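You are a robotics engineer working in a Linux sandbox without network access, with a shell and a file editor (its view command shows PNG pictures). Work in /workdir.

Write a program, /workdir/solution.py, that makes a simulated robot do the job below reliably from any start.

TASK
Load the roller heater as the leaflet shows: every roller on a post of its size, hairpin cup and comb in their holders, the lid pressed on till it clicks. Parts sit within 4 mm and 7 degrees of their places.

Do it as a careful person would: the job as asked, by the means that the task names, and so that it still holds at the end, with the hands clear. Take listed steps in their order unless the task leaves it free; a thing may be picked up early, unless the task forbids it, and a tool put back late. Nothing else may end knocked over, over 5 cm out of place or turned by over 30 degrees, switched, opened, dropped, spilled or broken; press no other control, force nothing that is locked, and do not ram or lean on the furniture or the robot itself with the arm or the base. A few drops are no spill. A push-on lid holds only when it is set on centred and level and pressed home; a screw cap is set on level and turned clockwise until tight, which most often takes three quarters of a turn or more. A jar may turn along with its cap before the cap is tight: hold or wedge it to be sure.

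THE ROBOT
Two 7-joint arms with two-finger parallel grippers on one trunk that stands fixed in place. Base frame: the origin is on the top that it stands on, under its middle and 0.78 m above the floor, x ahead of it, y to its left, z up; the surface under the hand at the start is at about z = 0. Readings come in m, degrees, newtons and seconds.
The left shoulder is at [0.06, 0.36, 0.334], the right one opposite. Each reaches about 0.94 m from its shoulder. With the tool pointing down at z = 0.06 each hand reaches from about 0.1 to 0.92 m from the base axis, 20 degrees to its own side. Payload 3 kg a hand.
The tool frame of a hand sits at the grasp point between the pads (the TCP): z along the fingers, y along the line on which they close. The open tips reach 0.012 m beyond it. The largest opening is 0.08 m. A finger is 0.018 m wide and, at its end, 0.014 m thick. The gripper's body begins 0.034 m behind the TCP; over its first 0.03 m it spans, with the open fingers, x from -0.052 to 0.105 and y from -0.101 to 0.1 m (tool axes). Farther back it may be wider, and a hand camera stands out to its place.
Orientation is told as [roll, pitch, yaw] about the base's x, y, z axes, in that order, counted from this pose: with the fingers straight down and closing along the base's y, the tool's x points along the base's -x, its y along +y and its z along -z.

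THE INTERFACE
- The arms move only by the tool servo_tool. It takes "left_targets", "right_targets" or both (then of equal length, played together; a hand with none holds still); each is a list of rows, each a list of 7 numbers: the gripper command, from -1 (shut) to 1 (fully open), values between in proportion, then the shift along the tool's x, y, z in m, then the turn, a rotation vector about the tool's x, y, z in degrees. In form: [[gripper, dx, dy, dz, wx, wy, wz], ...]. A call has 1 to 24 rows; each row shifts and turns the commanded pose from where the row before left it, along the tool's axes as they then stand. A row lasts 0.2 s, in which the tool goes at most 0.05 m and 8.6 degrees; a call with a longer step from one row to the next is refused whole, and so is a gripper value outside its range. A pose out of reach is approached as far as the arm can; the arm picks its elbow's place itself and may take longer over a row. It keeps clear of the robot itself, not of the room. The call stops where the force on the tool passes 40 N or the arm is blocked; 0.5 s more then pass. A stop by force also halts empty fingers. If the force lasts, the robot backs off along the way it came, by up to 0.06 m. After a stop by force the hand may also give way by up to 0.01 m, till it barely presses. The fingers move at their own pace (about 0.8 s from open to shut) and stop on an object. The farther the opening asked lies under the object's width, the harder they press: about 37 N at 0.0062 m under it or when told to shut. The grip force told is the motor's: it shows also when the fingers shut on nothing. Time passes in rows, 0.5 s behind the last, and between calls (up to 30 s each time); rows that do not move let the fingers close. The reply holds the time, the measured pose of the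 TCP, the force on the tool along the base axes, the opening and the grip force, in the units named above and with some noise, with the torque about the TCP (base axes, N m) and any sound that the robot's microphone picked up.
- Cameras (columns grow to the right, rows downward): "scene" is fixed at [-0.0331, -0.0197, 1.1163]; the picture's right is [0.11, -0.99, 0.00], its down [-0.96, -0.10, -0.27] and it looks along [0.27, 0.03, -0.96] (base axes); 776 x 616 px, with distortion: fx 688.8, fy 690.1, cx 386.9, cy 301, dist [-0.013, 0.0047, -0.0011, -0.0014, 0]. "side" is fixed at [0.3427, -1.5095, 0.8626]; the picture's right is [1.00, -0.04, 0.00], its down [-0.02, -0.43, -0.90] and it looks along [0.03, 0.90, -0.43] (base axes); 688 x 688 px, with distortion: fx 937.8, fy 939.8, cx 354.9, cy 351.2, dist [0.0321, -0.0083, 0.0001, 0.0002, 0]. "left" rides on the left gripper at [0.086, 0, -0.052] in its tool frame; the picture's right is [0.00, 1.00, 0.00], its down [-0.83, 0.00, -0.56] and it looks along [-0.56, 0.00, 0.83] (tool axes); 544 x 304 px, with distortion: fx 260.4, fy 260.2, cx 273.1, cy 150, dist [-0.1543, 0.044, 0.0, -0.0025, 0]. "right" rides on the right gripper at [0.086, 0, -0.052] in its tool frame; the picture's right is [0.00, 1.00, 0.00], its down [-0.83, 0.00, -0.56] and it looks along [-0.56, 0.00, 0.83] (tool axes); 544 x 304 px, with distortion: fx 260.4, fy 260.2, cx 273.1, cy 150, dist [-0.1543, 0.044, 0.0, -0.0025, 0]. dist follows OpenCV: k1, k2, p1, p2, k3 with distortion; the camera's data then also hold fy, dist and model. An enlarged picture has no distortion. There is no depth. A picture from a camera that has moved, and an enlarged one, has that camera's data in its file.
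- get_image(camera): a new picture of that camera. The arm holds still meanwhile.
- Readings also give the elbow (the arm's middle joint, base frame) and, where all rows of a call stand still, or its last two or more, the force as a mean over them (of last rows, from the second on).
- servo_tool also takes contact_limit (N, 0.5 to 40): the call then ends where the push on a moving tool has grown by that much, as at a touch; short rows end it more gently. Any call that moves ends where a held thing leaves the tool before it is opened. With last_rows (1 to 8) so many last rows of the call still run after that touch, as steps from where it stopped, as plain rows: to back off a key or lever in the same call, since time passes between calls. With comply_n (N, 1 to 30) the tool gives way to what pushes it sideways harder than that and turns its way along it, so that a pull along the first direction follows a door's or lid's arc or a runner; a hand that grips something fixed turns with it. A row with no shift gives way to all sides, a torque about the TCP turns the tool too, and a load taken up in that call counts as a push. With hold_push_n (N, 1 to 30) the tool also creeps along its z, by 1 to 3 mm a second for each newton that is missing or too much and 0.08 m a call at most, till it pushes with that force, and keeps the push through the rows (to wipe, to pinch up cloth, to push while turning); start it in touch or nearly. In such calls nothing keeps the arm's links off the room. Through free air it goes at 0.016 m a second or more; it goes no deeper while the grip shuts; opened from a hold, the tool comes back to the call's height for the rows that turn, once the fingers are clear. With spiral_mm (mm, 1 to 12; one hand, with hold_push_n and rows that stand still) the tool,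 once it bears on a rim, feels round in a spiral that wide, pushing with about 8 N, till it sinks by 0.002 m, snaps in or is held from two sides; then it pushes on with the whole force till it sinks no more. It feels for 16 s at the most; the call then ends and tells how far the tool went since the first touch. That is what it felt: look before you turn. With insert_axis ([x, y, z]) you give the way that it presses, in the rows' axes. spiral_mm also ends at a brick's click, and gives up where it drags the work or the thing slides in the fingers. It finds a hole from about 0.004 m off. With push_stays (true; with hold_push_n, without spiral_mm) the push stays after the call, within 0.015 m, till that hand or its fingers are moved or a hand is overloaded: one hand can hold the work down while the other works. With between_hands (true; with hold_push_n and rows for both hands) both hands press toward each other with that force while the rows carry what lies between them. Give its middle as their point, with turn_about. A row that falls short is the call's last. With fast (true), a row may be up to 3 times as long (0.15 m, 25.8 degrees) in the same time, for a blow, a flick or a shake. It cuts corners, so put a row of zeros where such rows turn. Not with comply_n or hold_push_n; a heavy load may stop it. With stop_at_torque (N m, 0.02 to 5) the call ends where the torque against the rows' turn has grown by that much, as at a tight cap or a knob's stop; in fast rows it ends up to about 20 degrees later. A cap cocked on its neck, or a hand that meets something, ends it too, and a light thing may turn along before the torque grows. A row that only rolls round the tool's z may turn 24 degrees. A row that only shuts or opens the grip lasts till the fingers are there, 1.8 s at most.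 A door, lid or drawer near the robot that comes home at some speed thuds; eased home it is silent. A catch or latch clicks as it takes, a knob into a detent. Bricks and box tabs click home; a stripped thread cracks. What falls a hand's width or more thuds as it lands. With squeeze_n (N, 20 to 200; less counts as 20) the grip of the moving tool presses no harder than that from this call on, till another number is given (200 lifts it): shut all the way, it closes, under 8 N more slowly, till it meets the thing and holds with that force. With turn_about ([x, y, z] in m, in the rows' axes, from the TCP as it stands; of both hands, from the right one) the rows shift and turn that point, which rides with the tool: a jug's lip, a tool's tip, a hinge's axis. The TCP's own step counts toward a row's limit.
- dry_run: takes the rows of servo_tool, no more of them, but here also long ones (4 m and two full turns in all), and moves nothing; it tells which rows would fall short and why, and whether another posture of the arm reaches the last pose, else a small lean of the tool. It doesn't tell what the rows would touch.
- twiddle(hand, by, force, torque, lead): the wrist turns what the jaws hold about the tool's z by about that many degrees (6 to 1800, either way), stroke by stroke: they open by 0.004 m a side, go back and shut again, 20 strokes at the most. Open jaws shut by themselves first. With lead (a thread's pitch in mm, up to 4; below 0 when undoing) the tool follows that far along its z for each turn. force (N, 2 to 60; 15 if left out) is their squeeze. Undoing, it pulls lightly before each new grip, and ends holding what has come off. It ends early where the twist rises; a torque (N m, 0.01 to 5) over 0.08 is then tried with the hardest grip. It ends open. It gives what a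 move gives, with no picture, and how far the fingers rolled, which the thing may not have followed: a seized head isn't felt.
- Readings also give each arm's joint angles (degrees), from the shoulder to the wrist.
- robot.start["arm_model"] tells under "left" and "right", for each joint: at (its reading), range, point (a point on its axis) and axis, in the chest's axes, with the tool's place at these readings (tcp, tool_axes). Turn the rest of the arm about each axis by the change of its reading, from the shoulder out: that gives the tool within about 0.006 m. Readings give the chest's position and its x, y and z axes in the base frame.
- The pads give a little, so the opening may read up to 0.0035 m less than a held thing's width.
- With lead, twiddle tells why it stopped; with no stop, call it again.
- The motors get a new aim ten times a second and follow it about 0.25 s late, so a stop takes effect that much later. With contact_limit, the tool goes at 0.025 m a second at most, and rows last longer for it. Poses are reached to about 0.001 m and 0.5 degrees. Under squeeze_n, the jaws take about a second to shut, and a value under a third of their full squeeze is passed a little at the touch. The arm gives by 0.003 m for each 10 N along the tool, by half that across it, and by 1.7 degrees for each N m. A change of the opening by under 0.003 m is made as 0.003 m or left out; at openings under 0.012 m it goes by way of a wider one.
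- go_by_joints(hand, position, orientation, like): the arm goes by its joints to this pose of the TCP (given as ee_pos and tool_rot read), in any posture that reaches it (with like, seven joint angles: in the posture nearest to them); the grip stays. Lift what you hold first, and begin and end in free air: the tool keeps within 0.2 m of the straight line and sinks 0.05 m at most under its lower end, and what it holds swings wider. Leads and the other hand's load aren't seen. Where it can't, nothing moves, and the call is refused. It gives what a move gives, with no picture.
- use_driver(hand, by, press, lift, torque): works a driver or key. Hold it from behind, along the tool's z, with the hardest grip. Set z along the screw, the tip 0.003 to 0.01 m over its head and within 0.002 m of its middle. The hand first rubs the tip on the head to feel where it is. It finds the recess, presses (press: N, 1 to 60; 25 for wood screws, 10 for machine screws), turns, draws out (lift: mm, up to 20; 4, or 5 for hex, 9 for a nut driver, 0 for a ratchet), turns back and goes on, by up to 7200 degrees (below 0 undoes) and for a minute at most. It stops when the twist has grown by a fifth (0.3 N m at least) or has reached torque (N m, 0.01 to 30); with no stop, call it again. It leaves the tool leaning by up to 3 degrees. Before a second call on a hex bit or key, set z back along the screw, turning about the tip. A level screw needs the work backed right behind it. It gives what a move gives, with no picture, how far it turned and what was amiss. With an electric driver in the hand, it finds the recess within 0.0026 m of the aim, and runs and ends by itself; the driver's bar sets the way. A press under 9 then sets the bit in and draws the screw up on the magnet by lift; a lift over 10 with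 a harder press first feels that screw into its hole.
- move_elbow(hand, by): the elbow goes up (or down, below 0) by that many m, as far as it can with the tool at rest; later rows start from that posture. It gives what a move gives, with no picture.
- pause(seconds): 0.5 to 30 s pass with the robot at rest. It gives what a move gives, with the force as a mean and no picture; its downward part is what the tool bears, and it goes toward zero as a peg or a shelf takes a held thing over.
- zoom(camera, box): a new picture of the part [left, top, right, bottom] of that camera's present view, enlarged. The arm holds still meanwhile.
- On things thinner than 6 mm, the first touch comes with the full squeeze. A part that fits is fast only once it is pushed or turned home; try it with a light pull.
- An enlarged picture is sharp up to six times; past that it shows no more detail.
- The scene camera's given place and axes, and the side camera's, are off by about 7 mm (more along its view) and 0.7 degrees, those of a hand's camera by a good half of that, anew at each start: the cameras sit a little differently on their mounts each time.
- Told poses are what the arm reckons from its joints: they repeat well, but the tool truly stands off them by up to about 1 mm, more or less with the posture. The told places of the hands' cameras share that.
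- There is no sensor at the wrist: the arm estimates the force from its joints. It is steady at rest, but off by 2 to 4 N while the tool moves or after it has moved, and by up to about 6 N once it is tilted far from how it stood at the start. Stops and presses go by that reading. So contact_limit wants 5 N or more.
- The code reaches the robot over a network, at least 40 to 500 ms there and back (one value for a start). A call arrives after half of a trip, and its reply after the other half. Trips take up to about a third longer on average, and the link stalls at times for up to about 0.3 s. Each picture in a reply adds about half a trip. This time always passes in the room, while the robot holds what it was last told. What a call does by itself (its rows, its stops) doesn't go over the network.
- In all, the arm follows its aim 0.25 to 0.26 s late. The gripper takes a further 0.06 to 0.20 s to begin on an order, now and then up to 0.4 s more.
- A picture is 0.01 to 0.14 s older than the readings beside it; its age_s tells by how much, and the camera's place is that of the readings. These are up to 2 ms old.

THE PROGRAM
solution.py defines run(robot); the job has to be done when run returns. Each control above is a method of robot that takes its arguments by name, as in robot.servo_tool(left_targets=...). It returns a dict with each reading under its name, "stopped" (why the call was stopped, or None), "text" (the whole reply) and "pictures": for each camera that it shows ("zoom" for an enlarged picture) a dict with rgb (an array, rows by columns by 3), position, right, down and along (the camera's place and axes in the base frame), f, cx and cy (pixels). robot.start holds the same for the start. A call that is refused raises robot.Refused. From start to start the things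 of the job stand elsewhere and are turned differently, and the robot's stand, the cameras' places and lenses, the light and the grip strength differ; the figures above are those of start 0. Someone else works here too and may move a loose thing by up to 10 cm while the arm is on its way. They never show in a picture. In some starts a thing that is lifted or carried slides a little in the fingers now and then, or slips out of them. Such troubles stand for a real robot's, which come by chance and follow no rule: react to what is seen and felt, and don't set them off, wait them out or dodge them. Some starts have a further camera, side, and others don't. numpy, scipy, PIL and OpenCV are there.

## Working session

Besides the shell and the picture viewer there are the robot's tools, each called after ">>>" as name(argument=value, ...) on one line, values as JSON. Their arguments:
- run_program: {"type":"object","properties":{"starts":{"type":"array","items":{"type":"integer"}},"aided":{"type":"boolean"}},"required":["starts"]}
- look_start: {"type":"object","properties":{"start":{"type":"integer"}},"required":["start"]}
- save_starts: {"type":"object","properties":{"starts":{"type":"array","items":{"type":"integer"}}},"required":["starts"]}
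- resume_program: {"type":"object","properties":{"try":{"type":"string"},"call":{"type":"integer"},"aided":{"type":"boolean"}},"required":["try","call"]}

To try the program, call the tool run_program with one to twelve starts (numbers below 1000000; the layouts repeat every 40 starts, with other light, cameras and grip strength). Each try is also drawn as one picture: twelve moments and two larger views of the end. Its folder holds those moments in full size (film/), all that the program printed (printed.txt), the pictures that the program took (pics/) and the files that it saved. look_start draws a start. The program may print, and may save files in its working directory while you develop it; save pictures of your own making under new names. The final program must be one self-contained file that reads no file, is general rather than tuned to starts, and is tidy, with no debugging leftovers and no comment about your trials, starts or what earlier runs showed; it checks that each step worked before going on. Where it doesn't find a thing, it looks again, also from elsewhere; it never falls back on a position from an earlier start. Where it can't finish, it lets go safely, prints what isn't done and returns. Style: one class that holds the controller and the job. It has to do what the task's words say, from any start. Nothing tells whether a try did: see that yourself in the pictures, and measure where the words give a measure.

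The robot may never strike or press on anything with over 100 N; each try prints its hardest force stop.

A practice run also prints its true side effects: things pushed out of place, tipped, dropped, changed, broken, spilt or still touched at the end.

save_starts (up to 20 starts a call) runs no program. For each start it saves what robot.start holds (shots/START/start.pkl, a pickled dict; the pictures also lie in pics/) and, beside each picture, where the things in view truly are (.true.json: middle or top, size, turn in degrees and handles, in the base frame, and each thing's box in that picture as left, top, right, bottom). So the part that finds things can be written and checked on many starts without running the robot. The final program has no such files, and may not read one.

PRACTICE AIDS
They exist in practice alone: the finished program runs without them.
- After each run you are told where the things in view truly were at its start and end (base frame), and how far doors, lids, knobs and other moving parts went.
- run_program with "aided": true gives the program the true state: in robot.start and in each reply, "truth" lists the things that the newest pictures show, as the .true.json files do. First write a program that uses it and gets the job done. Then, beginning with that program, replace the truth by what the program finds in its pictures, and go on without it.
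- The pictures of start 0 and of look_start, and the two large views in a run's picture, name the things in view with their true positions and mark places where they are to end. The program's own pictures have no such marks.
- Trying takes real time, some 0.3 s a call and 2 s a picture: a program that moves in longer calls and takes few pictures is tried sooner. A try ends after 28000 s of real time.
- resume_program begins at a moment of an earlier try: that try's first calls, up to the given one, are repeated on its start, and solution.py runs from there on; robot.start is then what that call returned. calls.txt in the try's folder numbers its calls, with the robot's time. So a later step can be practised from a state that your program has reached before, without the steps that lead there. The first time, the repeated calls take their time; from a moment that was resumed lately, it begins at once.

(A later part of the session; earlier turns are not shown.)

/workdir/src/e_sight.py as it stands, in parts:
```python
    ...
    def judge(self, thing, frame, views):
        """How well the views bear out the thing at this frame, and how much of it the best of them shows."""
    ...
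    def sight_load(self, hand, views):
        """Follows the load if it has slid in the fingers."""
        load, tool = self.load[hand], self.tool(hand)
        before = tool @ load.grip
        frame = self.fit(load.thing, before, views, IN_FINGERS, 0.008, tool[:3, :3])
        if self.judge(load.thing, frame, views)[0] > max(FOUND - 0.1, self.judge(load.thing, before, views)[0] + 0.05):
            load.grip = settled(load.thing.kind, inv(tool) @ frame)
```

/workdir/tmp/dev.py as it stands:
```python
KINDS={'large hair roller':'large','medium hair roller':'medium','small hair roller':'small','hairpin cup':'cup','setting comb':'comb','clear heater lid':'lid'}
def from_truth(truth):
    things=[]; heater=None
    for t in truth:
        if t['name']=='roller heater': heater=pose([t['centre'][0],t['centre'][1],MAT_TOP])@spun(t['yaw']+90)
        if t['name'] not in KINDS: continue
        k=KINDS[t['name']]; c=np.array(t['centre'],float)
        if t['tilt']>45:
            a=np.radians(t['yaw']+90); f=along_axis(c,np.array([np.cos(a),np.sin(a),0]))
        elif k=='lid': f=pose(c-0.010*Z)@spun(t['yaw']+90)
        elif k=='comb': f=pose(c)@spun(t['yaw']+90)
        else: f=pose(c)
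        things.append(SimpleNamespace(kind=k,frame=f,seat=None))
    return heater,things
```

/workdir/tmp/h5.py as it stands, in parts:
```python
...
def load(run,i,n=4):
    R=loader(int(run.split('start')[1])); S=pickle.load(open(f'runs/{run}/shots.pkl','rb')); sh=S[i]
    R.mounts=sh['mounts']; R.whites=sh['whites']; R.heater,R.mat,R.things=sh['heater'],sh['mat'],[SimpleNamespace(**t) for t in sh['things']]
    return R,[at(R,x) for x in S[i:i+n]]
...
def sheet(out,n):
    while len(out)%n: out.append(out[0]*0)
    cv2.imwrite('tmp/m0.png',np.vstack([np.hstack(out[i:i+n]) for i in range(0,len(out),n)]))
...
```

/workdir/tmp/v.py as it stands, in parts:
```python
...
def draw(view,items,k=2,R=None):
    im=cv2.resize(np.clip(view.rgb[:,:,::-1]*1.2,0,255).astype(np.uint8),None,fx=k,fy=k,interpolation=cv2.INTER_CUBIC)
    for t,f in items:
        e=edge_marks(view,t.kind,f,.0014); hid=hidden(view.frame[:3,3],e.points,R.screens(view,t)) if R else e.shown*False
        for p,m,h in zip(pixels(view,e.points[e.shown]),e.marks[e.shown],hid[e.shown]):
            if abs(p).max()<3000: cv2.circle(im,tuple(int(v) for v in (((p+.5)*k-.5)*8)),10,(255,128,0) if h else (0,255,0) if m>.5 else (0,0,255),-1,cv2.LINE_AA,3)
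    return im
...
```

```bash
cd /workdir && cat tmp/h5.py; grep -vE "^  #" runs/022_start214/log.txt | tail -150 | cut -c1-170
```

```text
exec(open('tmp/v.py').read())
def load(run,i,n=4):
    R=loader(int(run.split('start')[1])); S=pickle.load(open(f'runs/{run}/shots.pkl','rb')); sh=S[i]
    R.mounts=sh['mounts']; R.whites=sh['whites']; R.heater,R.mat,R.things=sh['heater'],sh['mat'],[SimpleNamespace(**t) for t in sh['things']]
    return R,[at(R,x) for x in S[i:i+n]]
def crop(R,V,p,items=(),k=2,h=170):
    v=min(V,key=lambda v:norm(pixels(v,p)-np.array(v.rgb.shape[1::-1])/2)); im=np.pad(draw(v,items,k,R),((400,400),(400,400),(0,0))); c=(pixels(v,p)*k).astype(int)+400
    return im[c[1]-h:c[1]+h,c[0]-h:c[0]+h]
def sheet(out,n):
    while len(out)%n: out.append(out[0]*0)
    cv2.imwrite('tmp/m0.png',np.vstack([np.hstack(out[i:i+n]) for i in range(0,len(out),n)]))
if __name__=='__main__':
    out=[]
    for i in (21,46,60,90,113,133,140):
        R,V=load('019_start40',i); out.append(crop(R,V,np.array([.33,-.11,.03]),k=1))
    R,V=load('019_start50',104); t=[t for t in R.things if t.kind=='cup'][0]; out.append(crop(R,V,t.frame[:3,3],[(t,t.frame)],3))
    sheet(out,4)
SURVEY shots 150 153 missing {} seated 12
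Setback: no way to take the lid part
SURVEY shots 154 157 missing {} seated 12
Setback: no way to take the lid part
SURVEY shots 158 161 missing {} seated 12
Setback: no way to take the lid part
SURVEY shots 162 165 missing {} seated 12
TAKE lid [0.441  0.3491 0.0533]  left 1.5 0.049 
  SNAP 166 left take lid
  SIGHT lid moved [ 1.4 -0.5 -0.8] err  [0.91 0.75]
  SNAP 167 left take lid
  SIGHT lid moved [-0.1 -1.  -0.2] err  [0.95 0.62]
SETDOWN
SURVEY shots 168 171 missing {} seated 12
TAKE lid [0.4414 0.3529 0.0523]  left 1.2 0.0488 
  SNAP 172 left take lid
  SIGHT lid moved [ 1.  -1.5 -0.2] err  [0.94 0.75]
  SNAP 173 left take lid
  SIGHT lid moved [-0.  -0.1  0.1] err  [0.93 0.63]
SETDOWN
SURVEY shots 174 177 missing {} seated 12
TAKE lid [0.4415 0.3523 0.0519]  left 1.0 0.0483 
  SNAP 178 left take lid
  SIGHT lid moved [ 0.6 -1.7 -0. ] err  [0.94 0.75]
  SNAP 179 left take lid
  SIGHT lid moved [ 0.2 -0.   0.5] err  [0.92 0.62]
Setback: the lid part slipped out of the left hand
SURVEY shots 180 183 missing {} seated 12
TAKE lid [0.4423 0.3524 0.0524]  left 1.1 0.0477 
  SNAP 184 left take lid
  SIGHT lid moved [ 0.8  0.8 -0.5] err  [0.99 0.75]
  SNAP 185 left take lid
  SIGHT lid moved [-0.   0.3  0.3] err  [0.97 0.63]
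SETDOWN
SURVEY shots 186 189 missing {} seated 12
TAKE lid [0.4416 0.3499 0.0521]  left 1.3 0.0481 
  SNAP 190 left take lid
  SIGHT lid moved [ 0.8  0.8 -0.1] err  [0.99 0.75]
  SNAP 191 left take lid
  SIGHT lid moved [-0.1  0.2  0.1] err  [0.99 0.62]
SETDOWN
SURVEY shots 192 195 missing {} seated 12
TAKE lid [0.4555 0.3487 0.0554]  left 1.1 0.0361 
  SNAP 196 left take lid
  SIGHT lid moved [ 2.2 -2.4 -0.3] err  [0.83 0.75]
  SNAP 197 left take lid
  SIGHT lid moved [ 0.1  3.4 -2. ] err  [0.97 0.62]
SETDOWN
SURVEY shots 198 201 missing {} seated 12
TAKE lid [0.4412 0.3507 0.0533]  left 0.9 0.0491 
  SNAP 202 left take lid
  SIGHT lid moved [ 1.4  0.5 -0.7] err  [0.99 0.75]
  SNAP 203 left take lid
  SIGHT lid moved [-0.2  0.6 -0.3] err  [0.96 0.64]
SETDOWN
SURVEY shots 204 207 missing {} seated 12
TAKE lid [0.4414 0.3498 0.0522]  left 0.9 0.0487 
  SNAP 208 left take lid
  SIGHT lid moved [ 1.   1.1 -0.1] err  [1.   0.75]
  SNAP 209 left take lid
  SIGHT lid moved [-0.   0.1  0.2] err  [0.96 0.64]
SETDOWN
SURVEY shots 210 213 missing {} seated 12
TAKE lid [0.4412 0.3495 0.0522]  left 1.0 0.0487 
  SNAP 214 left take lid
  SIGHT lid moved [ 0.8  0.9 -0.2] err  [1.   0.75]
  SNAP 215 left take lid
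  SIGHT lid moved [ 0.2 -0.   0.3] err  [0.97 0.63]
SETDOWN
SURVEY shots 216 219 missing {} seated 12
TAKE lid [0.442  0.3497 0.0525]  left 1.1 0.0476 
  SNAP 220 left take lid
  SIGHT lid moved [ 0.9  0.7 -0.5] err  [0.99 0.75]
  SNAP 221 left take lid
  SIGHT lid moved [-0.   0.4  0.3] err  [0.96 0.64]
SETDOWN
SURVEY shots 222 225 missing {} seated 12
TAKE lid [0.4416 0.3498 0.0522]  left 1.1 0.0479 
  SNAP 226 left take lid
  SIGHT lid moved [ 0.7  0.8 -0.2] err  [1.   0.75]
  SNAP 227 left take lid
  SIGHT lid moved [-0.1  0.1  0.4] err  [0.99 0.62]
SETDOWN
SURVEY shots 228 231 missing {} seated 12
TAKE lid [0.4415 0.3501 0.0524]  left 1.3 0.0487 
  SNAP 232 left take lid
  SIGHT lid moved [ 1.3  0.9 -0.4] err  [1.   0.75]
  SNAP 233 left take lid
  SIGHT lid moved [-0.3  0.4 -0.1] err  [1.   0.62]
SETDOWN
SURVEY shots 234 237 missing {} seated 12
TAKE lid [0.4417 0.3496 0.0522]  left 1.4 0.0483 
  SNAP 238 left take lid
  SIGHT lid moved [ 1.   1.  -0.4] err  [0.99 0.75]
  SNAP 239 left take lid
  SIGHT lid moved [-0.1  0.4  0.2] err  [0.97 0.64]
SETDOWN
SURVEY shots 240 243 missing {} seated 12
TAKE lid [0.4418 0.3499 0.0519]  left 1.4 0.0481 
  SNAP 244 left take lid
  SIGHT lid moved [ 0.9  1.  -0.2] err  [0.99 0.75]
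  SNAP 245 left take lid
  SIGHT lid moved [-0.   0.3  0.3] err  [0.97 0.64]
SETDOWN
SURVEY shots 246 249 missing {} seated 12
TAKE lid [0.4418 0.3501 0.0523]  left 1.2 0.0484 
  SNAP 250 left take lid
  SIGHT lid moved [ 1.   0.9 -0.3] err  [1.   0.75]
  SNAP 251 left take lid
  SIGHT lid moved [0.  0.4 0.1] err  [1.   0.62]
SETDOWN
SURVEY shots 252 255 missing {} seated 12
TAKE lid [0.4416 0.3499 0.0519]  left 0.9 0.048 
  SNAP 256 left take lid
  SIGHT lid moved [ 0.8  1.1 -0.2] err  [1.   0.75]
  SNAP 257 left take lid
  SIGHT lid moved [-0.   0.2  0.5] err  [0.97 0.64]
Setback: the lid part slipped out of the left hand
SURVEY shots 258 261 missing {} seated 12
TAKE lid [0.4421 0.3506 0.0521]  left 0.8 0.0477 
  SNAP 262 left take lid
  SIGHT lid moved [ 0.6 -1.4 -0.2] err  [0.92 0.75]
  SNAP 263 left take lid
  SIGHT lid moved [ 0.2 -0.3  0.5] err  [0.93 0.62]
SETDOWN
SURVEY shots 264 267 missing {} seated 12
TAKE lid [0.3803 0.3543 0.0591]  right 1.0 0.1026 
  SNAP 268 right take lid
  SIGHT lid moved [ 1.6 -4.2 -0.2] err  [0.68 0.74]
  SNAP 269 right take lid
  SIGHT lid moved [ 0.4  2.  -1.8] err  [0.71 0.62]
SEAT right 0 0 0.6 0.0188
  SNAP 270 right seat lid
  LOAD lid slid [-3.9  0.   7.9] 0.2 err  [0.9  0.53]
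  CAUGHT lid
  CAUGHT lid
  CAUGHT lid
  CAUGHT lid
  CAUGHT lid
  CAUGHT lid
  CAUGHT lid
  CAUGHT lid
  CAUGHT lid
  CAUGHT lid
  CAUGHT lid
  CAUGHT lid
  CAUGHT lid
Setback: the lid part does not go into its seat
SETDOWN
Not loaded: lid (1)
```

```bash
cd /workdir && tail -75 runs/022_start214/log.txt | cut -c1-230; cat runs/022_start214/printed.txt | tail -30; ls runs/022_start214
```

```text
SURVEY shots 264 267 missing {} seated 12
TAKE lid [0.3803 0.3543 0.0591]  right 1.0 0.1026 
  #827 servo r {} t=1063.8 p=[0.3979, -0.5978, 0.5301] rot=[0.0, -0.1, 0.0] F=[-0.8, -0.3, -0.9] T=[0.02, -0.02, 0.06] w=0.0295 g=0.0 stop=None []
  SNAP 268 right take lid
  SIGHT lid moved [ 1.6 -4.2 -0.2] err  [0.68 0.74]
  #832 servo r {} t=1070.2 p=[0.3816, 0.3499, 0.1557] rot=[0.1, -0.2, 85.0] F=[-1.3, -0.4, 0.8] T=[-0.08, -0.17, 0.02] w=0.0295 g=0.0 stop=None []
  SNAP 269 right take lid
  SIGHT lid moved [ 0.4  2.  -1.8] err  [0.71 0.62]
  #834 servo r {} t=1071.3 p=[0.3819, 0.3521, 0.14] rot=[0.0, 0.2, 85.6] F=[-2.4, -1.1, 0.4] T=[0.02, -0.22, 0.07] w=0.0295 g=0.1 stop=None []
  #835 servo r {'contact_limit': 10} t=1073.0 p=[0.3821, 0.3519, 0.1147] rot=[0.0, 0.3, 85.6] F=[-0.8, -0.2, -0.2] T=[-0.06, 0.0, 0.12] w=0.0295 g=0.0 stop=None []
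  #836 servo r {'squeeze_n': 40} t=1074.2 p=[0.3819, 0.3519, 0.1143] rot=[0.0, 0.3, 85.6] F=[-1.1, 0.0, -0.3] T=[0.02, -0.03, 0.16] w=0.0138 g=21.2 stop=None []
  #837 servo r {} t=1075.9 p=[0.3816, 0.3515, 0.2239] rot=[0.0, 0.2, 85.6] F=[-1.2, 0.0, -2.7] T=[-0.19, -0.1, -0.1] w=0.0138 g=20.5 stop=None []
SEAT right 0 0 0.6 0.0188
  SNAP 270 right seat lid
  LOAD lid slid [-3.9  0.   7.9] 0.2 err  [0.9  0.53]
  #840 servo r {} t=1080.2 p=[0.3433, 0.044, 0.2274] rot=[-0.3, 0.3, 86.9] F=[-1.5, -0.8, -1.1] T=[0.02, -0.24, -0.01] w=0.0137 g=20.9 stop=None []
  #841 servo r {'contact_limit': 7} t=1081.2 p=[0.3437, 0.0438, 0.2338] rot=[-0.2, 0.3, 86.9] F=[-0.9, 0.3, -3.3] T=[-0.15, -0.1, 0.04] w=0.0137 g=21.0 stop=None []
  #842 servo r {'contact_limit': 7} t=1085.3 p=[0.3438, 0.0446, 0.1578] rot=[-0.3, 0.2, 86.9] F=[-1.3, -1.4, 1.2] T=[0.16, -0.12, -0.05] w=0.0137 g=20.9 stop=stopped in row 18 (right hand): the force on the tool changed by as much
  #843 servo r {} t=1086.8 p=[0.3434, 0.0446, 0.2336] rot=[-0.2, 0.3, 86.9] F=[-1.8, -0.8, -2.4] T=[0.0, -0.15, -0.08] w=0.0137 g=20.5 stop=None []
  CAUGHT lid
  #844 servo r {'contact_limit': 7} t=1087.7 p=[0.3435, 0.0472, 0.234] rot=[-0.3, 0.3, 86.9] F=[-1.5, -1.0, -2.5] T=[0.02, -0.13, -0.03] w=0.0137 g=21.1 stop=None []
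  #845 servo r {'contact_limit': 7} t=1091.7 p=[0.3434, 0.0465, 0.1596] rot=[-0.3, 0.6, 86.9] F=[-1.0, -1.4, -2.2] T=[-0.18, -0.03, 0.06] w=0.0137 g=20.6 stop=stopped in row 17 (right hand): the force on the tool changed by as muc
  #846 servo r {} t=1093.1 p=[0.3432, 0.0462, 0.2344] rot=[-0.4, 0.7, 86.9] F=[-0.2, -0.3, -2.4] T=[0.0, -0.02, -0.04] w=0.0137 g=20.5 stop=None []
  CAUGHT lid
  #847 servo r {'contact_limit': 7} t=1094.0 p=[0.3434, 0.0406, 0.2338] rot=[0.2, 0.2, 86.9] F=[-1.0, 1.6, -2.2] T=[-0.07, 0.03, -0.01] w=0.0137 g=20.4 stop=None []
  #848 servo r {'contact_limit': 7} t=1098.3 p=[0.344, 0.0427, 0.159] rot=[0.1, -0.4, 87.0] F=[-1.8, 1.7, -0.2] T=[0.07, 0.01, -0.01] w=0.0137 g=20.9 stop=stopped in row 18 (right hand): the force on the tool changed by as much as
  #849 servo r {} t=1099.8 p=[0.3439, 0.0419, 0.2333] rot=[0.2, -0.5, 87.0] F=[-0.8, -1.8, -2.6] T=[0.05, 0.06, -0.14] w=0.0137 g=21.3 stop=None []
  CAUGHT lid
  #850 servo r {'contact_limit': 7} t=1100.6 p=[0.3468, 0.0437, 0.2337] rot=[0.2, 0.1, 86.9] F=[-1.8, -1.2, -2.0] T=[-0.02, -0.22, 0.0] w=0.0137 g=21.2 stop=None []
  #851 servo r {'contact_limit': 7} t=1104.8 p=[0.3456, 0.0436, 0.1592] rot=[0.0, 0.1, 86.9] F=[-5.2, 0.0, 1.0] T=[0.11, -0.12, 0.15] w=0.0137 g=20.9 stop=stopped in row 18 (right hand): the force on the tool changed by as much as
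  #852 servo r {} t=1106.1 p=[0.3448, 0.0422, 0.2338] rot=[0.0, 0.2, 86.9] F=[-1.4, -0.5, -3.0] T=[-0.03, -0.15, 0.05] w=0.0137 g=21.1 stop=None []
  CAUGHT lid
  #853 servo r {'contact_limit': 7} t=1106.9 p=[0.3409, 0.044, 0.2337] rot=[0.0, 0.1, 86.9] F=[-1.1, 0.4, -2.6] T=[0.0, -0.13, 0.02] w=0.0137 g=21.6 stop=None []
  #854 servo r {'contact_limit': 7} t=1111.1 p=[0.3419, 0.0439, 0.1585] rot=[-0.2, 0.0, 86.9] F=[1.2, -0.3, 0.2] T=[0.05, -0.29, -0.02] w=0.0137 g=21.2 stop=stopped in row 18 (right hand): the force on the tool changed by as much 
  #855 servo r {} t=1112.6 p=[0.3415, 0.0431, 0.2335] rot=[0.0, 0.1, 86.9] F=[-1.6, 0.4, -1.8] T=[-0.11, -0.1, -0.06] w=0.0137 g=20.6 stop=None []
  CAUGHT lid
  #856 servo r {'contact_limit': 7} t=1113.5 p=[0.3441, 0.0497, 0.2336] rot=[-0.1, 0.1, 86.9] F=[-1.0, -1.7, -2.0] T=[0.12, -0.07, 0.02] w=0.0137 g=20.8 stop=None []
  #857 servo r {'contact_limit': 7} t=1117.7 p=[0.3444, 0.0492, 0.1596] rot=[-0.1, 0.1, 86.9] F=[-0.7, -0.4, -0.5] T=[-0.1, -0.01, 0.01] w=0.0137 g=21.2 stop=stopped in row 17 (right hand): the force on the tool changed by as much
  #858 servo r {} t=1119.0 p=[0.3436, 0.0483, 0.2336] rot=[-0.1, 0.1, 86.9] F=[-2.5, -0.3, -1.6] T=[0.0, -0.27, 0.09] w=0.0137 g=21.0 stop=None []
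  CAUGHT lid
  #859 servo r {'contact_limit': 7} t=1120.0 p=[0.3436, 0.0376, 0.2337] rot=[-0.1, 0.0, 86.9] F=[-0.9, 0.6, -3.0] T=[-0.23, -0.04, 0.07] w=0.0137 g=20.8 stop=None []
  #860 servo r {'contact_limit': 7} t=1124.3 p=[0.3432, 0.0382, 0.1589] rot=[-0.2, -0.2, 86.9] F=[-1.7, 0.5, 0.2] T=[-0.05, -0.12, 0.03] w=0.0137 g=20.7 stop=stopped in row 18 (right hand): the force on the tool changed by as much
  #861 servo r {} t=1125.5 p=[0.3423, 0.037, 0.2342] rot=[-0.2, -0.2, 86.9] F=[-0.9, -0.4, -2.9] T=[-0.02, 0.01, -0.09] w=0.0137 g=21.3 stop=None []
  CAUGHT lid
  #862 servo r {'contact_limit': 7} t=1126.6 p=[0.3469, 0.0455, 0.2337] rot=[-0.2, -0.2, 86.9] F=[-1.2, -1.7, -2.4] T=[0.05, -0.16, -0.08] w=0.0137 g=21.5 stop=None []
  #863 servo r {'contact_limit': 7} t=1130.8 p=[0.346, 0.0459, 0.1588] rot=[0.0, 0.2, 86.9] F=[-4.6, -1.1, 1.3] T=[-0.06, -0.12, 0.06] w=0.0137 g=21.1 stop=stopped in row 18 (right hand): the force on the tool changed by as much a
  #864 servo r {} t=1132.0 p=[0.3454, 0.044, 0.2334] rot=[-0.2, 0.1, 86.8] F=[-0.7, -0.2, -1.8] T=[-0.02, -0.06, 0.02] w=0.0137 g=21.1 stop=None []
  CAUGHT lid
  #865 servo r {'contact_limit': 7} t=1133.0 p=[0.3399, 0.0401, 0.2337] rot=[-0.2, 0.0, 86.8] F=[0.2, 0.1, -1.8] T=[0.03, -0.04, -0.01] w=0.0137 g=20.7 stop=None []
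  #866 servo r {'contact_limit': 7} t=1137.2 p=[0.3411, 0.0402, 0.1587] rot=[-0.1, -0.1, 86.8] F=[-1.3, 1.0, 0.6] T=[-0.13, -0.22, -0.09] w=0.0137 g=21.3 stop=stopped in row 18 (right hand): the force on the tool changed by as muc
  #867 servo r {} t=1138.5 p=[0.3408, 0.0391, 0.2337] rot=[-0.1, 0.1, 86.8] F=[-1.5, 0.3, -2.4] T=[-0.17, -0.19, 0.06] w=0.0137 g=20.3 stop=None []
  CAUGHT lid
  #868 servo r {'contact_limit': 7} t=1139.4 p=[0.3458, 0.0394, 0.2335] rot=[-0.1, 0.1, 86.8] F=[-2.8, 0.1, -1.5] T=[-0.13, -0.27, 0.13] w=0.0137 g=21.1 stop=None []
  #869 servo r {'contact_limit': 7} t=1143.6 p=[0.3468, 0.0398, 0.1589] rot=[-0.2, -0.1, 86.8] F=[-1.4, 0.4, -1.4] T=[0.09, -0.25, -0.01] w=0.0137 g=21.0 stop=stopped in row 18 (right hand): the force on the tool changed by as muc
  #870 servo r {} t=1145.0 p=[0.3466, 0.0382, 0.2334] rot=[-0.1, 0.1, 86.8] F=[-0.2, 0.5, -1.9] T=[-0.08, -0.08, -0.02] w=0.0137 g=21.0 stop=None []
  CAUGHT lid
  #871 servo r {'contact_limit': 7} t=1146.1 p=[0.341, 0.0457, 0.2336] rot=[-0.2, 0.1, 86.8] F=[-0.4, -0.3, -1.4] T=[0.09, -0.08, 0.08] w=0.0137 g=21.0 stop=None []
  #872 servo r {'contact_limit': 7} t=1150.3 p=[0.3414, 0.0457, 0.1581] rot=[-0.3, 0.1, 86.8] F=[1.1, -1.0, -0.3] T=[0.08, -0.13, -0.05] w=0.0137 g=21.0 stop=stopped in row 18 (right hand): the force on the tool changed by as much
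  #873 servo r {} t=1151.8 p=[0.3414, 0.0437, 0.2332] rot=[-0.1, 0.1, 86.8] F=[-1.0, -0.1, -2.2] T=[-0.24, -0.15, -0.01] w=0.0137 g=20.7 stop=None []
  CAUGHT lid
  #874 servo r {'contact_limit': 7} t=1152.8 p=[0.3439, 0.0514, 0.2336] rot=[-0.1, 0.1, 86.9] F=[-1.6, -1.4, -1.3] T=[0.01, -0.24, -0.04] w=0.0137 g=21.1 stop=None []
  #875 servo r {'contact_limit': 7} t=1157.0 p=[0.3446, 0.0516, 0.1581] rot=[-0.2, 0.1, 86.8] F=[-1.1, -0.2, -0.4] T=[0.08, -0.1, 0.12] w=0.0137 g=20.8 stop=stopped in row 18 (right hand): the force on the tool changed by as much 
  #876 servo r {} t=1158.5 p=[0.3444, 0.0495, 0.234] rot=[-0.1, 0.1, 86.8] F=[-1.4, -0.6, -3.8] T=[-0.08, -0.14, 0.06] w=0.0137 g=20.6 stop=None []
  CAUGHT lid
  #877 servo r {'contact_limit': 7} t=1159.8 p=[0.3426, 0.0335, 0.2341] rot=[-0.2, 0.0, 86.8] F=[-0.7, 0.8, -1.5] T=[-0.33, -0.02, -0.02] w=0.0137 g=21.4 stop=None []
  #878 servo r {'contact_limit': 7} t=1164.0 p=[0.3436, 0.0336, 0.1579] rot=[-0.1, -0.2, 86.8] F=[-1.5, 0.1, -0.3] T=[0.02, -0.2, 0.17] w=0.0137 g=20.8 stop=stopped in row 18 (right hand): the force on the tool changed by as much 
  #879 servo r {} t=1165.5 p=[0.3431, 0.0322, 0.2338] rot=[-0.2, -0.3, 86.8] F=[-2.0, 0.2, -2.7] T=[-0.09, -0.21, -0.09] w=0.0137 g=21.2 stop=None []
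  CAUGHT lid
Setback: the lid part does not go into its seat
SETDOWN
  #882 servo r {} t=1171.1 p=[0.3816, 0.3503, 0.1319] rot=[-0.1, 0.1, 85.4] F=[-1.4, -0.5, -1.3] T=[0.03, -0.13, 0.11] w=0.0137 g=20.3 stop=None []
  #883 servo r {'contact_limit': 6} t=1172.7 p=[0.3812, 0.3502, 0.1206] rot=[-0.1, 0.2, 85.4] F=[-1.8, 0.0, -0.7] T=[-0.02, -0.04, 0.03] w=0.0137 g=21.4 stop=stopped in row 4 (right hand): the force on the tool changed by as much 
  #884 servo r {} t=1173.9 p=[0.3812, 0.3503, 0.1207] rot=[-0.1, 0.2, 85.4] F=[-1.8, -0.4, 0.4] T=[0.05, 0.0, 0.05] w=0.0267 g=0.0 stop=None []
  #885 servo r {} t=1175.2 p=[0.381, 0.3499, 0.1699] rot=[-0.1, 0.2, 85.4] F=[-0.5, -0.7, -0.2] T=[-0.04, -0.19, 0.01] w=0.0267 g=0.2 stop=None []
Not loaded: lid (1)
Setback: the small part slipped out of the right hand
Setback: no way to take the lid part
Setback: no way to take the lid part
Setback: no way to take the lid part
Setback: no way to take the lid part
Setback: no way to take the lid part
Setback: the lid part slipped out of the left hand
Setback: the lid part slipped out of the left hand
  CAUGHT lid
  CAUGHT lid
  CAUGHT lid
  CAUGHT lid
  CAUGHT lid
  CAUGHT lid
  CAUGHT lid
  CAUGHT lid
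  CAUGHT lid
  CAUGHT lid
  CAUGHT lid
  CAUGHT lid
  CAUGHT lid
Setback: the lid part does not go into its seat
Not loaded: lid (1)
calls.txt
film
film.png
log.txt
pics
printed.txt
shots.pkl
solution.py
```

```bash
cd /workdir && cat tmp/v.py; cat tmp/show.py; cat tmp/t3.py
```

```text
import sys,json,pickle,time,glob
exec(''.join(open(f).read() for f in sorted(glob.glob('src/*.py')))); exec(open('tmp/dev.py').read())
np.set_printoptions(precision=2,suppress=True,linewidth=190)
def loader(s):
    return RollerLoader(SimpleNamespace(start=pickle.load(open(f'shots/{s%40}/start.pkl','rb'))))
def at(R,shot):
    for h in HANDS:
        R.state[h+'_joint angles']=np.degrees(shot['q'][h]); R.state[h+'_gripper_width']=shot['w'][h]; T=shot['tools'][h]
        R.state[h+'_ee_pos']=T[:3,3]; R.state[h+'_tool_rot']=Rotation.from_matrix((T@DOWN)[:3,:3]).as_euler('xyz',degrees=True)
    return R.as_view(shot['cam'],shot['pic'])
def draw(view,items,k=2,R=None):
    im=cv2.resize(np.clip(view.rgb[:,:,::-1]*1.2,0,255).astype(np.uint8),None,fx=k,fy=k,interpolation=cv2.INTER_CUBIC)
    for t,f in items:
        e=edge_marks(view,t.kind,f,.0014); hid=hidden(view.frame[:3,3],e.points,R.screens(view,t)) if R else e.shown*False
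        for p,m,h in zip(pixels(view,e.points[e.shown]),e.marks[e.shown],hid[e.shown]):
            if abs(p).max()<3000: cv2.circle(im,tuple(int(v) for v in (((p+.5)*k-.5)*8)),10,(255,128,0) if h else (0,255,0) if m>.5 else (0,0,255),-1,cv2.LINE_AA,3)
    return im
def delta(a,b): return np.r_[(a[:3,3]-b[:3,3])*1000,np.degrees(rotvec(a[:3,:3]@b[:3,:3].T))]
HEAT=SimpleNamespace(kind='heater')
import sys,pickle,cv2,numpy as np
S=pickle.load(open(sys.argv[1]+'/shots.pkl','rb')); cols=int(sys.argv[2]); out=[]
if len(sys.argv)==3:
    print([(i,s['tag']) for i,s in enumerate(S)]); sys.exit()
for i in map(int,sys.argv[3:]):
    im=cv2.resize(S[i]['pic']['rgb'][:,:,::-1],(544,304)).copy(); cv2.putText(im,f"{i} {S[i]['tag']}",(3,14),0,.5,(0,255,255)); out.append(im)
while len(out)%cols: out.append(out[0]*0)
cv2.imwrite('tmp/m0.png',np.vstack([np.hstack(out[i:i+cols]) for i in range(0,len(out),cols)]))
import sys,json,pickle,time,glob
exec(''.join(open(f).read() for f in sorted(glob.glob('src/*.py')))); exec(open('tmp/dev.py').read())
np.set_printoptions(precision=3,suppress=True,linewidth=170)
class Off(RollerLoader):
    def setq(self,h,q):
        self.state[h+'_joint angles']=np.degrees(q); T=tool_pose(self.arms[h],q); self.state[h+'_ee_pos']=T[:3,3]
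        self.state[h+'_tool_rot']=Rotation.from_matrix((T@DOWN)[:3,:3]).as_euler('xyz',degrees=True); self.aim[h]=T
    def travel(self,h,g):
        if np.abs(g-self.joints(h)).max()<.03: return
        try:
            st=self.route(h,g,.02)
            if not st: self.log.append("[tight]"); st=self.route(h,g,.006)
            if not st: raise Setback("noway")
        except Setback:
            q=np.array([self.joints(h),g]); print('NOWAY',h,self.load[h] and self.load[h].thing.kind,np.degrees(q).round(),self.clearance(h,q,self.solids(),self.load[h]),limit_room(self.arms[h],q),tool_pose(self.arms[h],q)[:,:3,3],np.degrees(self.joints(OTHER[h])).round())
            raise
        L=np.linalg.norm(np.diff([self.joints(h)]+st,axis=0),axis=1).sum(); D=np.linalg.norm(g-self.joints(h))
        if L>D+1.5: self.log.append(f'[long {len(st)} {L:.1f}/{D:.1f}]')
        self.setq(h,g)
    def servo(self,h,goal,step=0,**o):
        p=follow(self.arms[h],self.joints(h),goal)
        if p is None: return 'unreachable'
        self.setq(h,p[-1])
    def grip(self,h,o,**k):
        self.opening[h]=o; self.state[h+'_gripper_width']=o or self.w
    def close_on(self,h,t,g,o): self.w=span(t.kind,g); super().close_on(h,t,g,o)
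    def reachable(self,*a): return True
    def look(self,*a): pass
    def sight(self,*a,**k): pass
    sight_load=check_comb=sight_heater=inspect=survey=prepare=press_home=sight
    def take(self,p):
        self.log.append(f"\n  {p.thing.kind} {p.thing.frame[:2,3]} {'LY' if abs(p.thing.frame[2,2])<.7 else ''} {'ASIDE' if p.clear_of else ''} "+d(p)+(f' off {p.grasp[:3,3]}' if p.thing.kind=='comb' or abs(p.thing.frame[2,2])<.7 else '')); super().take(p)
    def seat(self,p): self.log.append(f'| seat lift {p.lift} '+d(p)); super().seat(p)
    def hand_over(self,m): self.log.append(f'\n      MEET {m.cost:.1f} {m.offer.goal[:3,3]} {m.offer.goal[:3,2]} {np.degrees(m.offer.low).round().astype(int).tolist()} {np.degrees(m.take.low).round().astype(int).tolist()}'); super().hand_over(m)
    def set_down(self,h):
        t=self.load[h].thing; super().set_down(h); t.frame[2,3]+=.004; self.log.append(f'| SETDOWN {t.frame[:3,3]}')
def make(s):
    st=pickle.load(open(f'shots/{s}/start.pkl','rb')); R=Off(SimpleNamespace(start=st)); R.log=[]
    R.heater,R.things=from_truth(json.load(open(f'shots/{s}/pics/000_scene.true.json'))['things']); R.mat=R.heater@pose([.03,0,0])
    return R
def d(p): return f"{p.hand[0]} c{p.cost:.1f} gap {p.gap*1000:.0f} room {p.room*1000:.0f} lean {np.degrees(np.arccos(min(1,-p.goal[2,2]))):.0f}"
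if __name__=='__main__':
  flip=int(sys.argv[1]); full=int(sys.argv[2])
  for s in map(int,sys.argv[3:]):
    R=make(s); t0=time.time()
    for t in R.things:
        if flip and abs(t.frame[2,2])<.7: t.frame=t.frame@spun(180,X)
    R.run(); lines=' '.join(R.log).split('\n')
    if full==2: lines=[l for l in lines if any(k in l for k in ('long','SETDOWN')) and 'lid' not in l or any(float(x)>8 for x in __import__('re').findall(r'(?: c|MEET )([\d.]+)',l)) and 'lid' not in l]
    if not full: lines=[l for l in lines if any(k in l for k in ('LY','ASIDE','MEET','comb','long','SETDOWN')) or 'lean 0' not in l.split('|')[0]]
    print(s,'seated',sum(t.seat is not None for t in R.things),'t %.0f'%(time.time()-t0),'\n'.join(lines),flush=True)
```

```bash
cd /workdir && cat > tmp/h13.py <<'EOF'
__name__='x'; exec(open('tmp/h5.py').read())
out=[]
for i in (268,269,270,262):
    R,V=load('022_start214',i,1); lid=[t for t in R.things if t.kind=='lid'][0]
    S=pickle.load(open('runs/022_start214/shots.pkl','rb'))[i]
    f=lid.frame
    if S['loads']:
        h=list(S['loads'])[0]; f=S['tools'][h]@S['loads'][h][1]
        R.load[h]=SimpleNamespace(thing=lid,grip=S['loads'][h][1])
        print(R.judge(lid,f,V))
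        R.sight_load(h,V); f=S['tools'][h]@R.load[h].grip; print(R.load[h].grip, R.judge(lid,f,V))
    out.append(draw(V[0],[(lid,f)],2,R))
sheet(out,2)
EOF
python tmp/h13.py
```

```text
(np.float64(0.3291632873858324), np.float64(0.49019607843137253))
[[ 0.    1.    0.   -0.  ]
 [ 1.   -0.    0.   -0.  ]
 [-0.    0.   -1.    0.07]
 [ 0.    0.    0.    1.  ]] (np.float64(0.9018128233415434), np.float64(0.5294117647058824))
```

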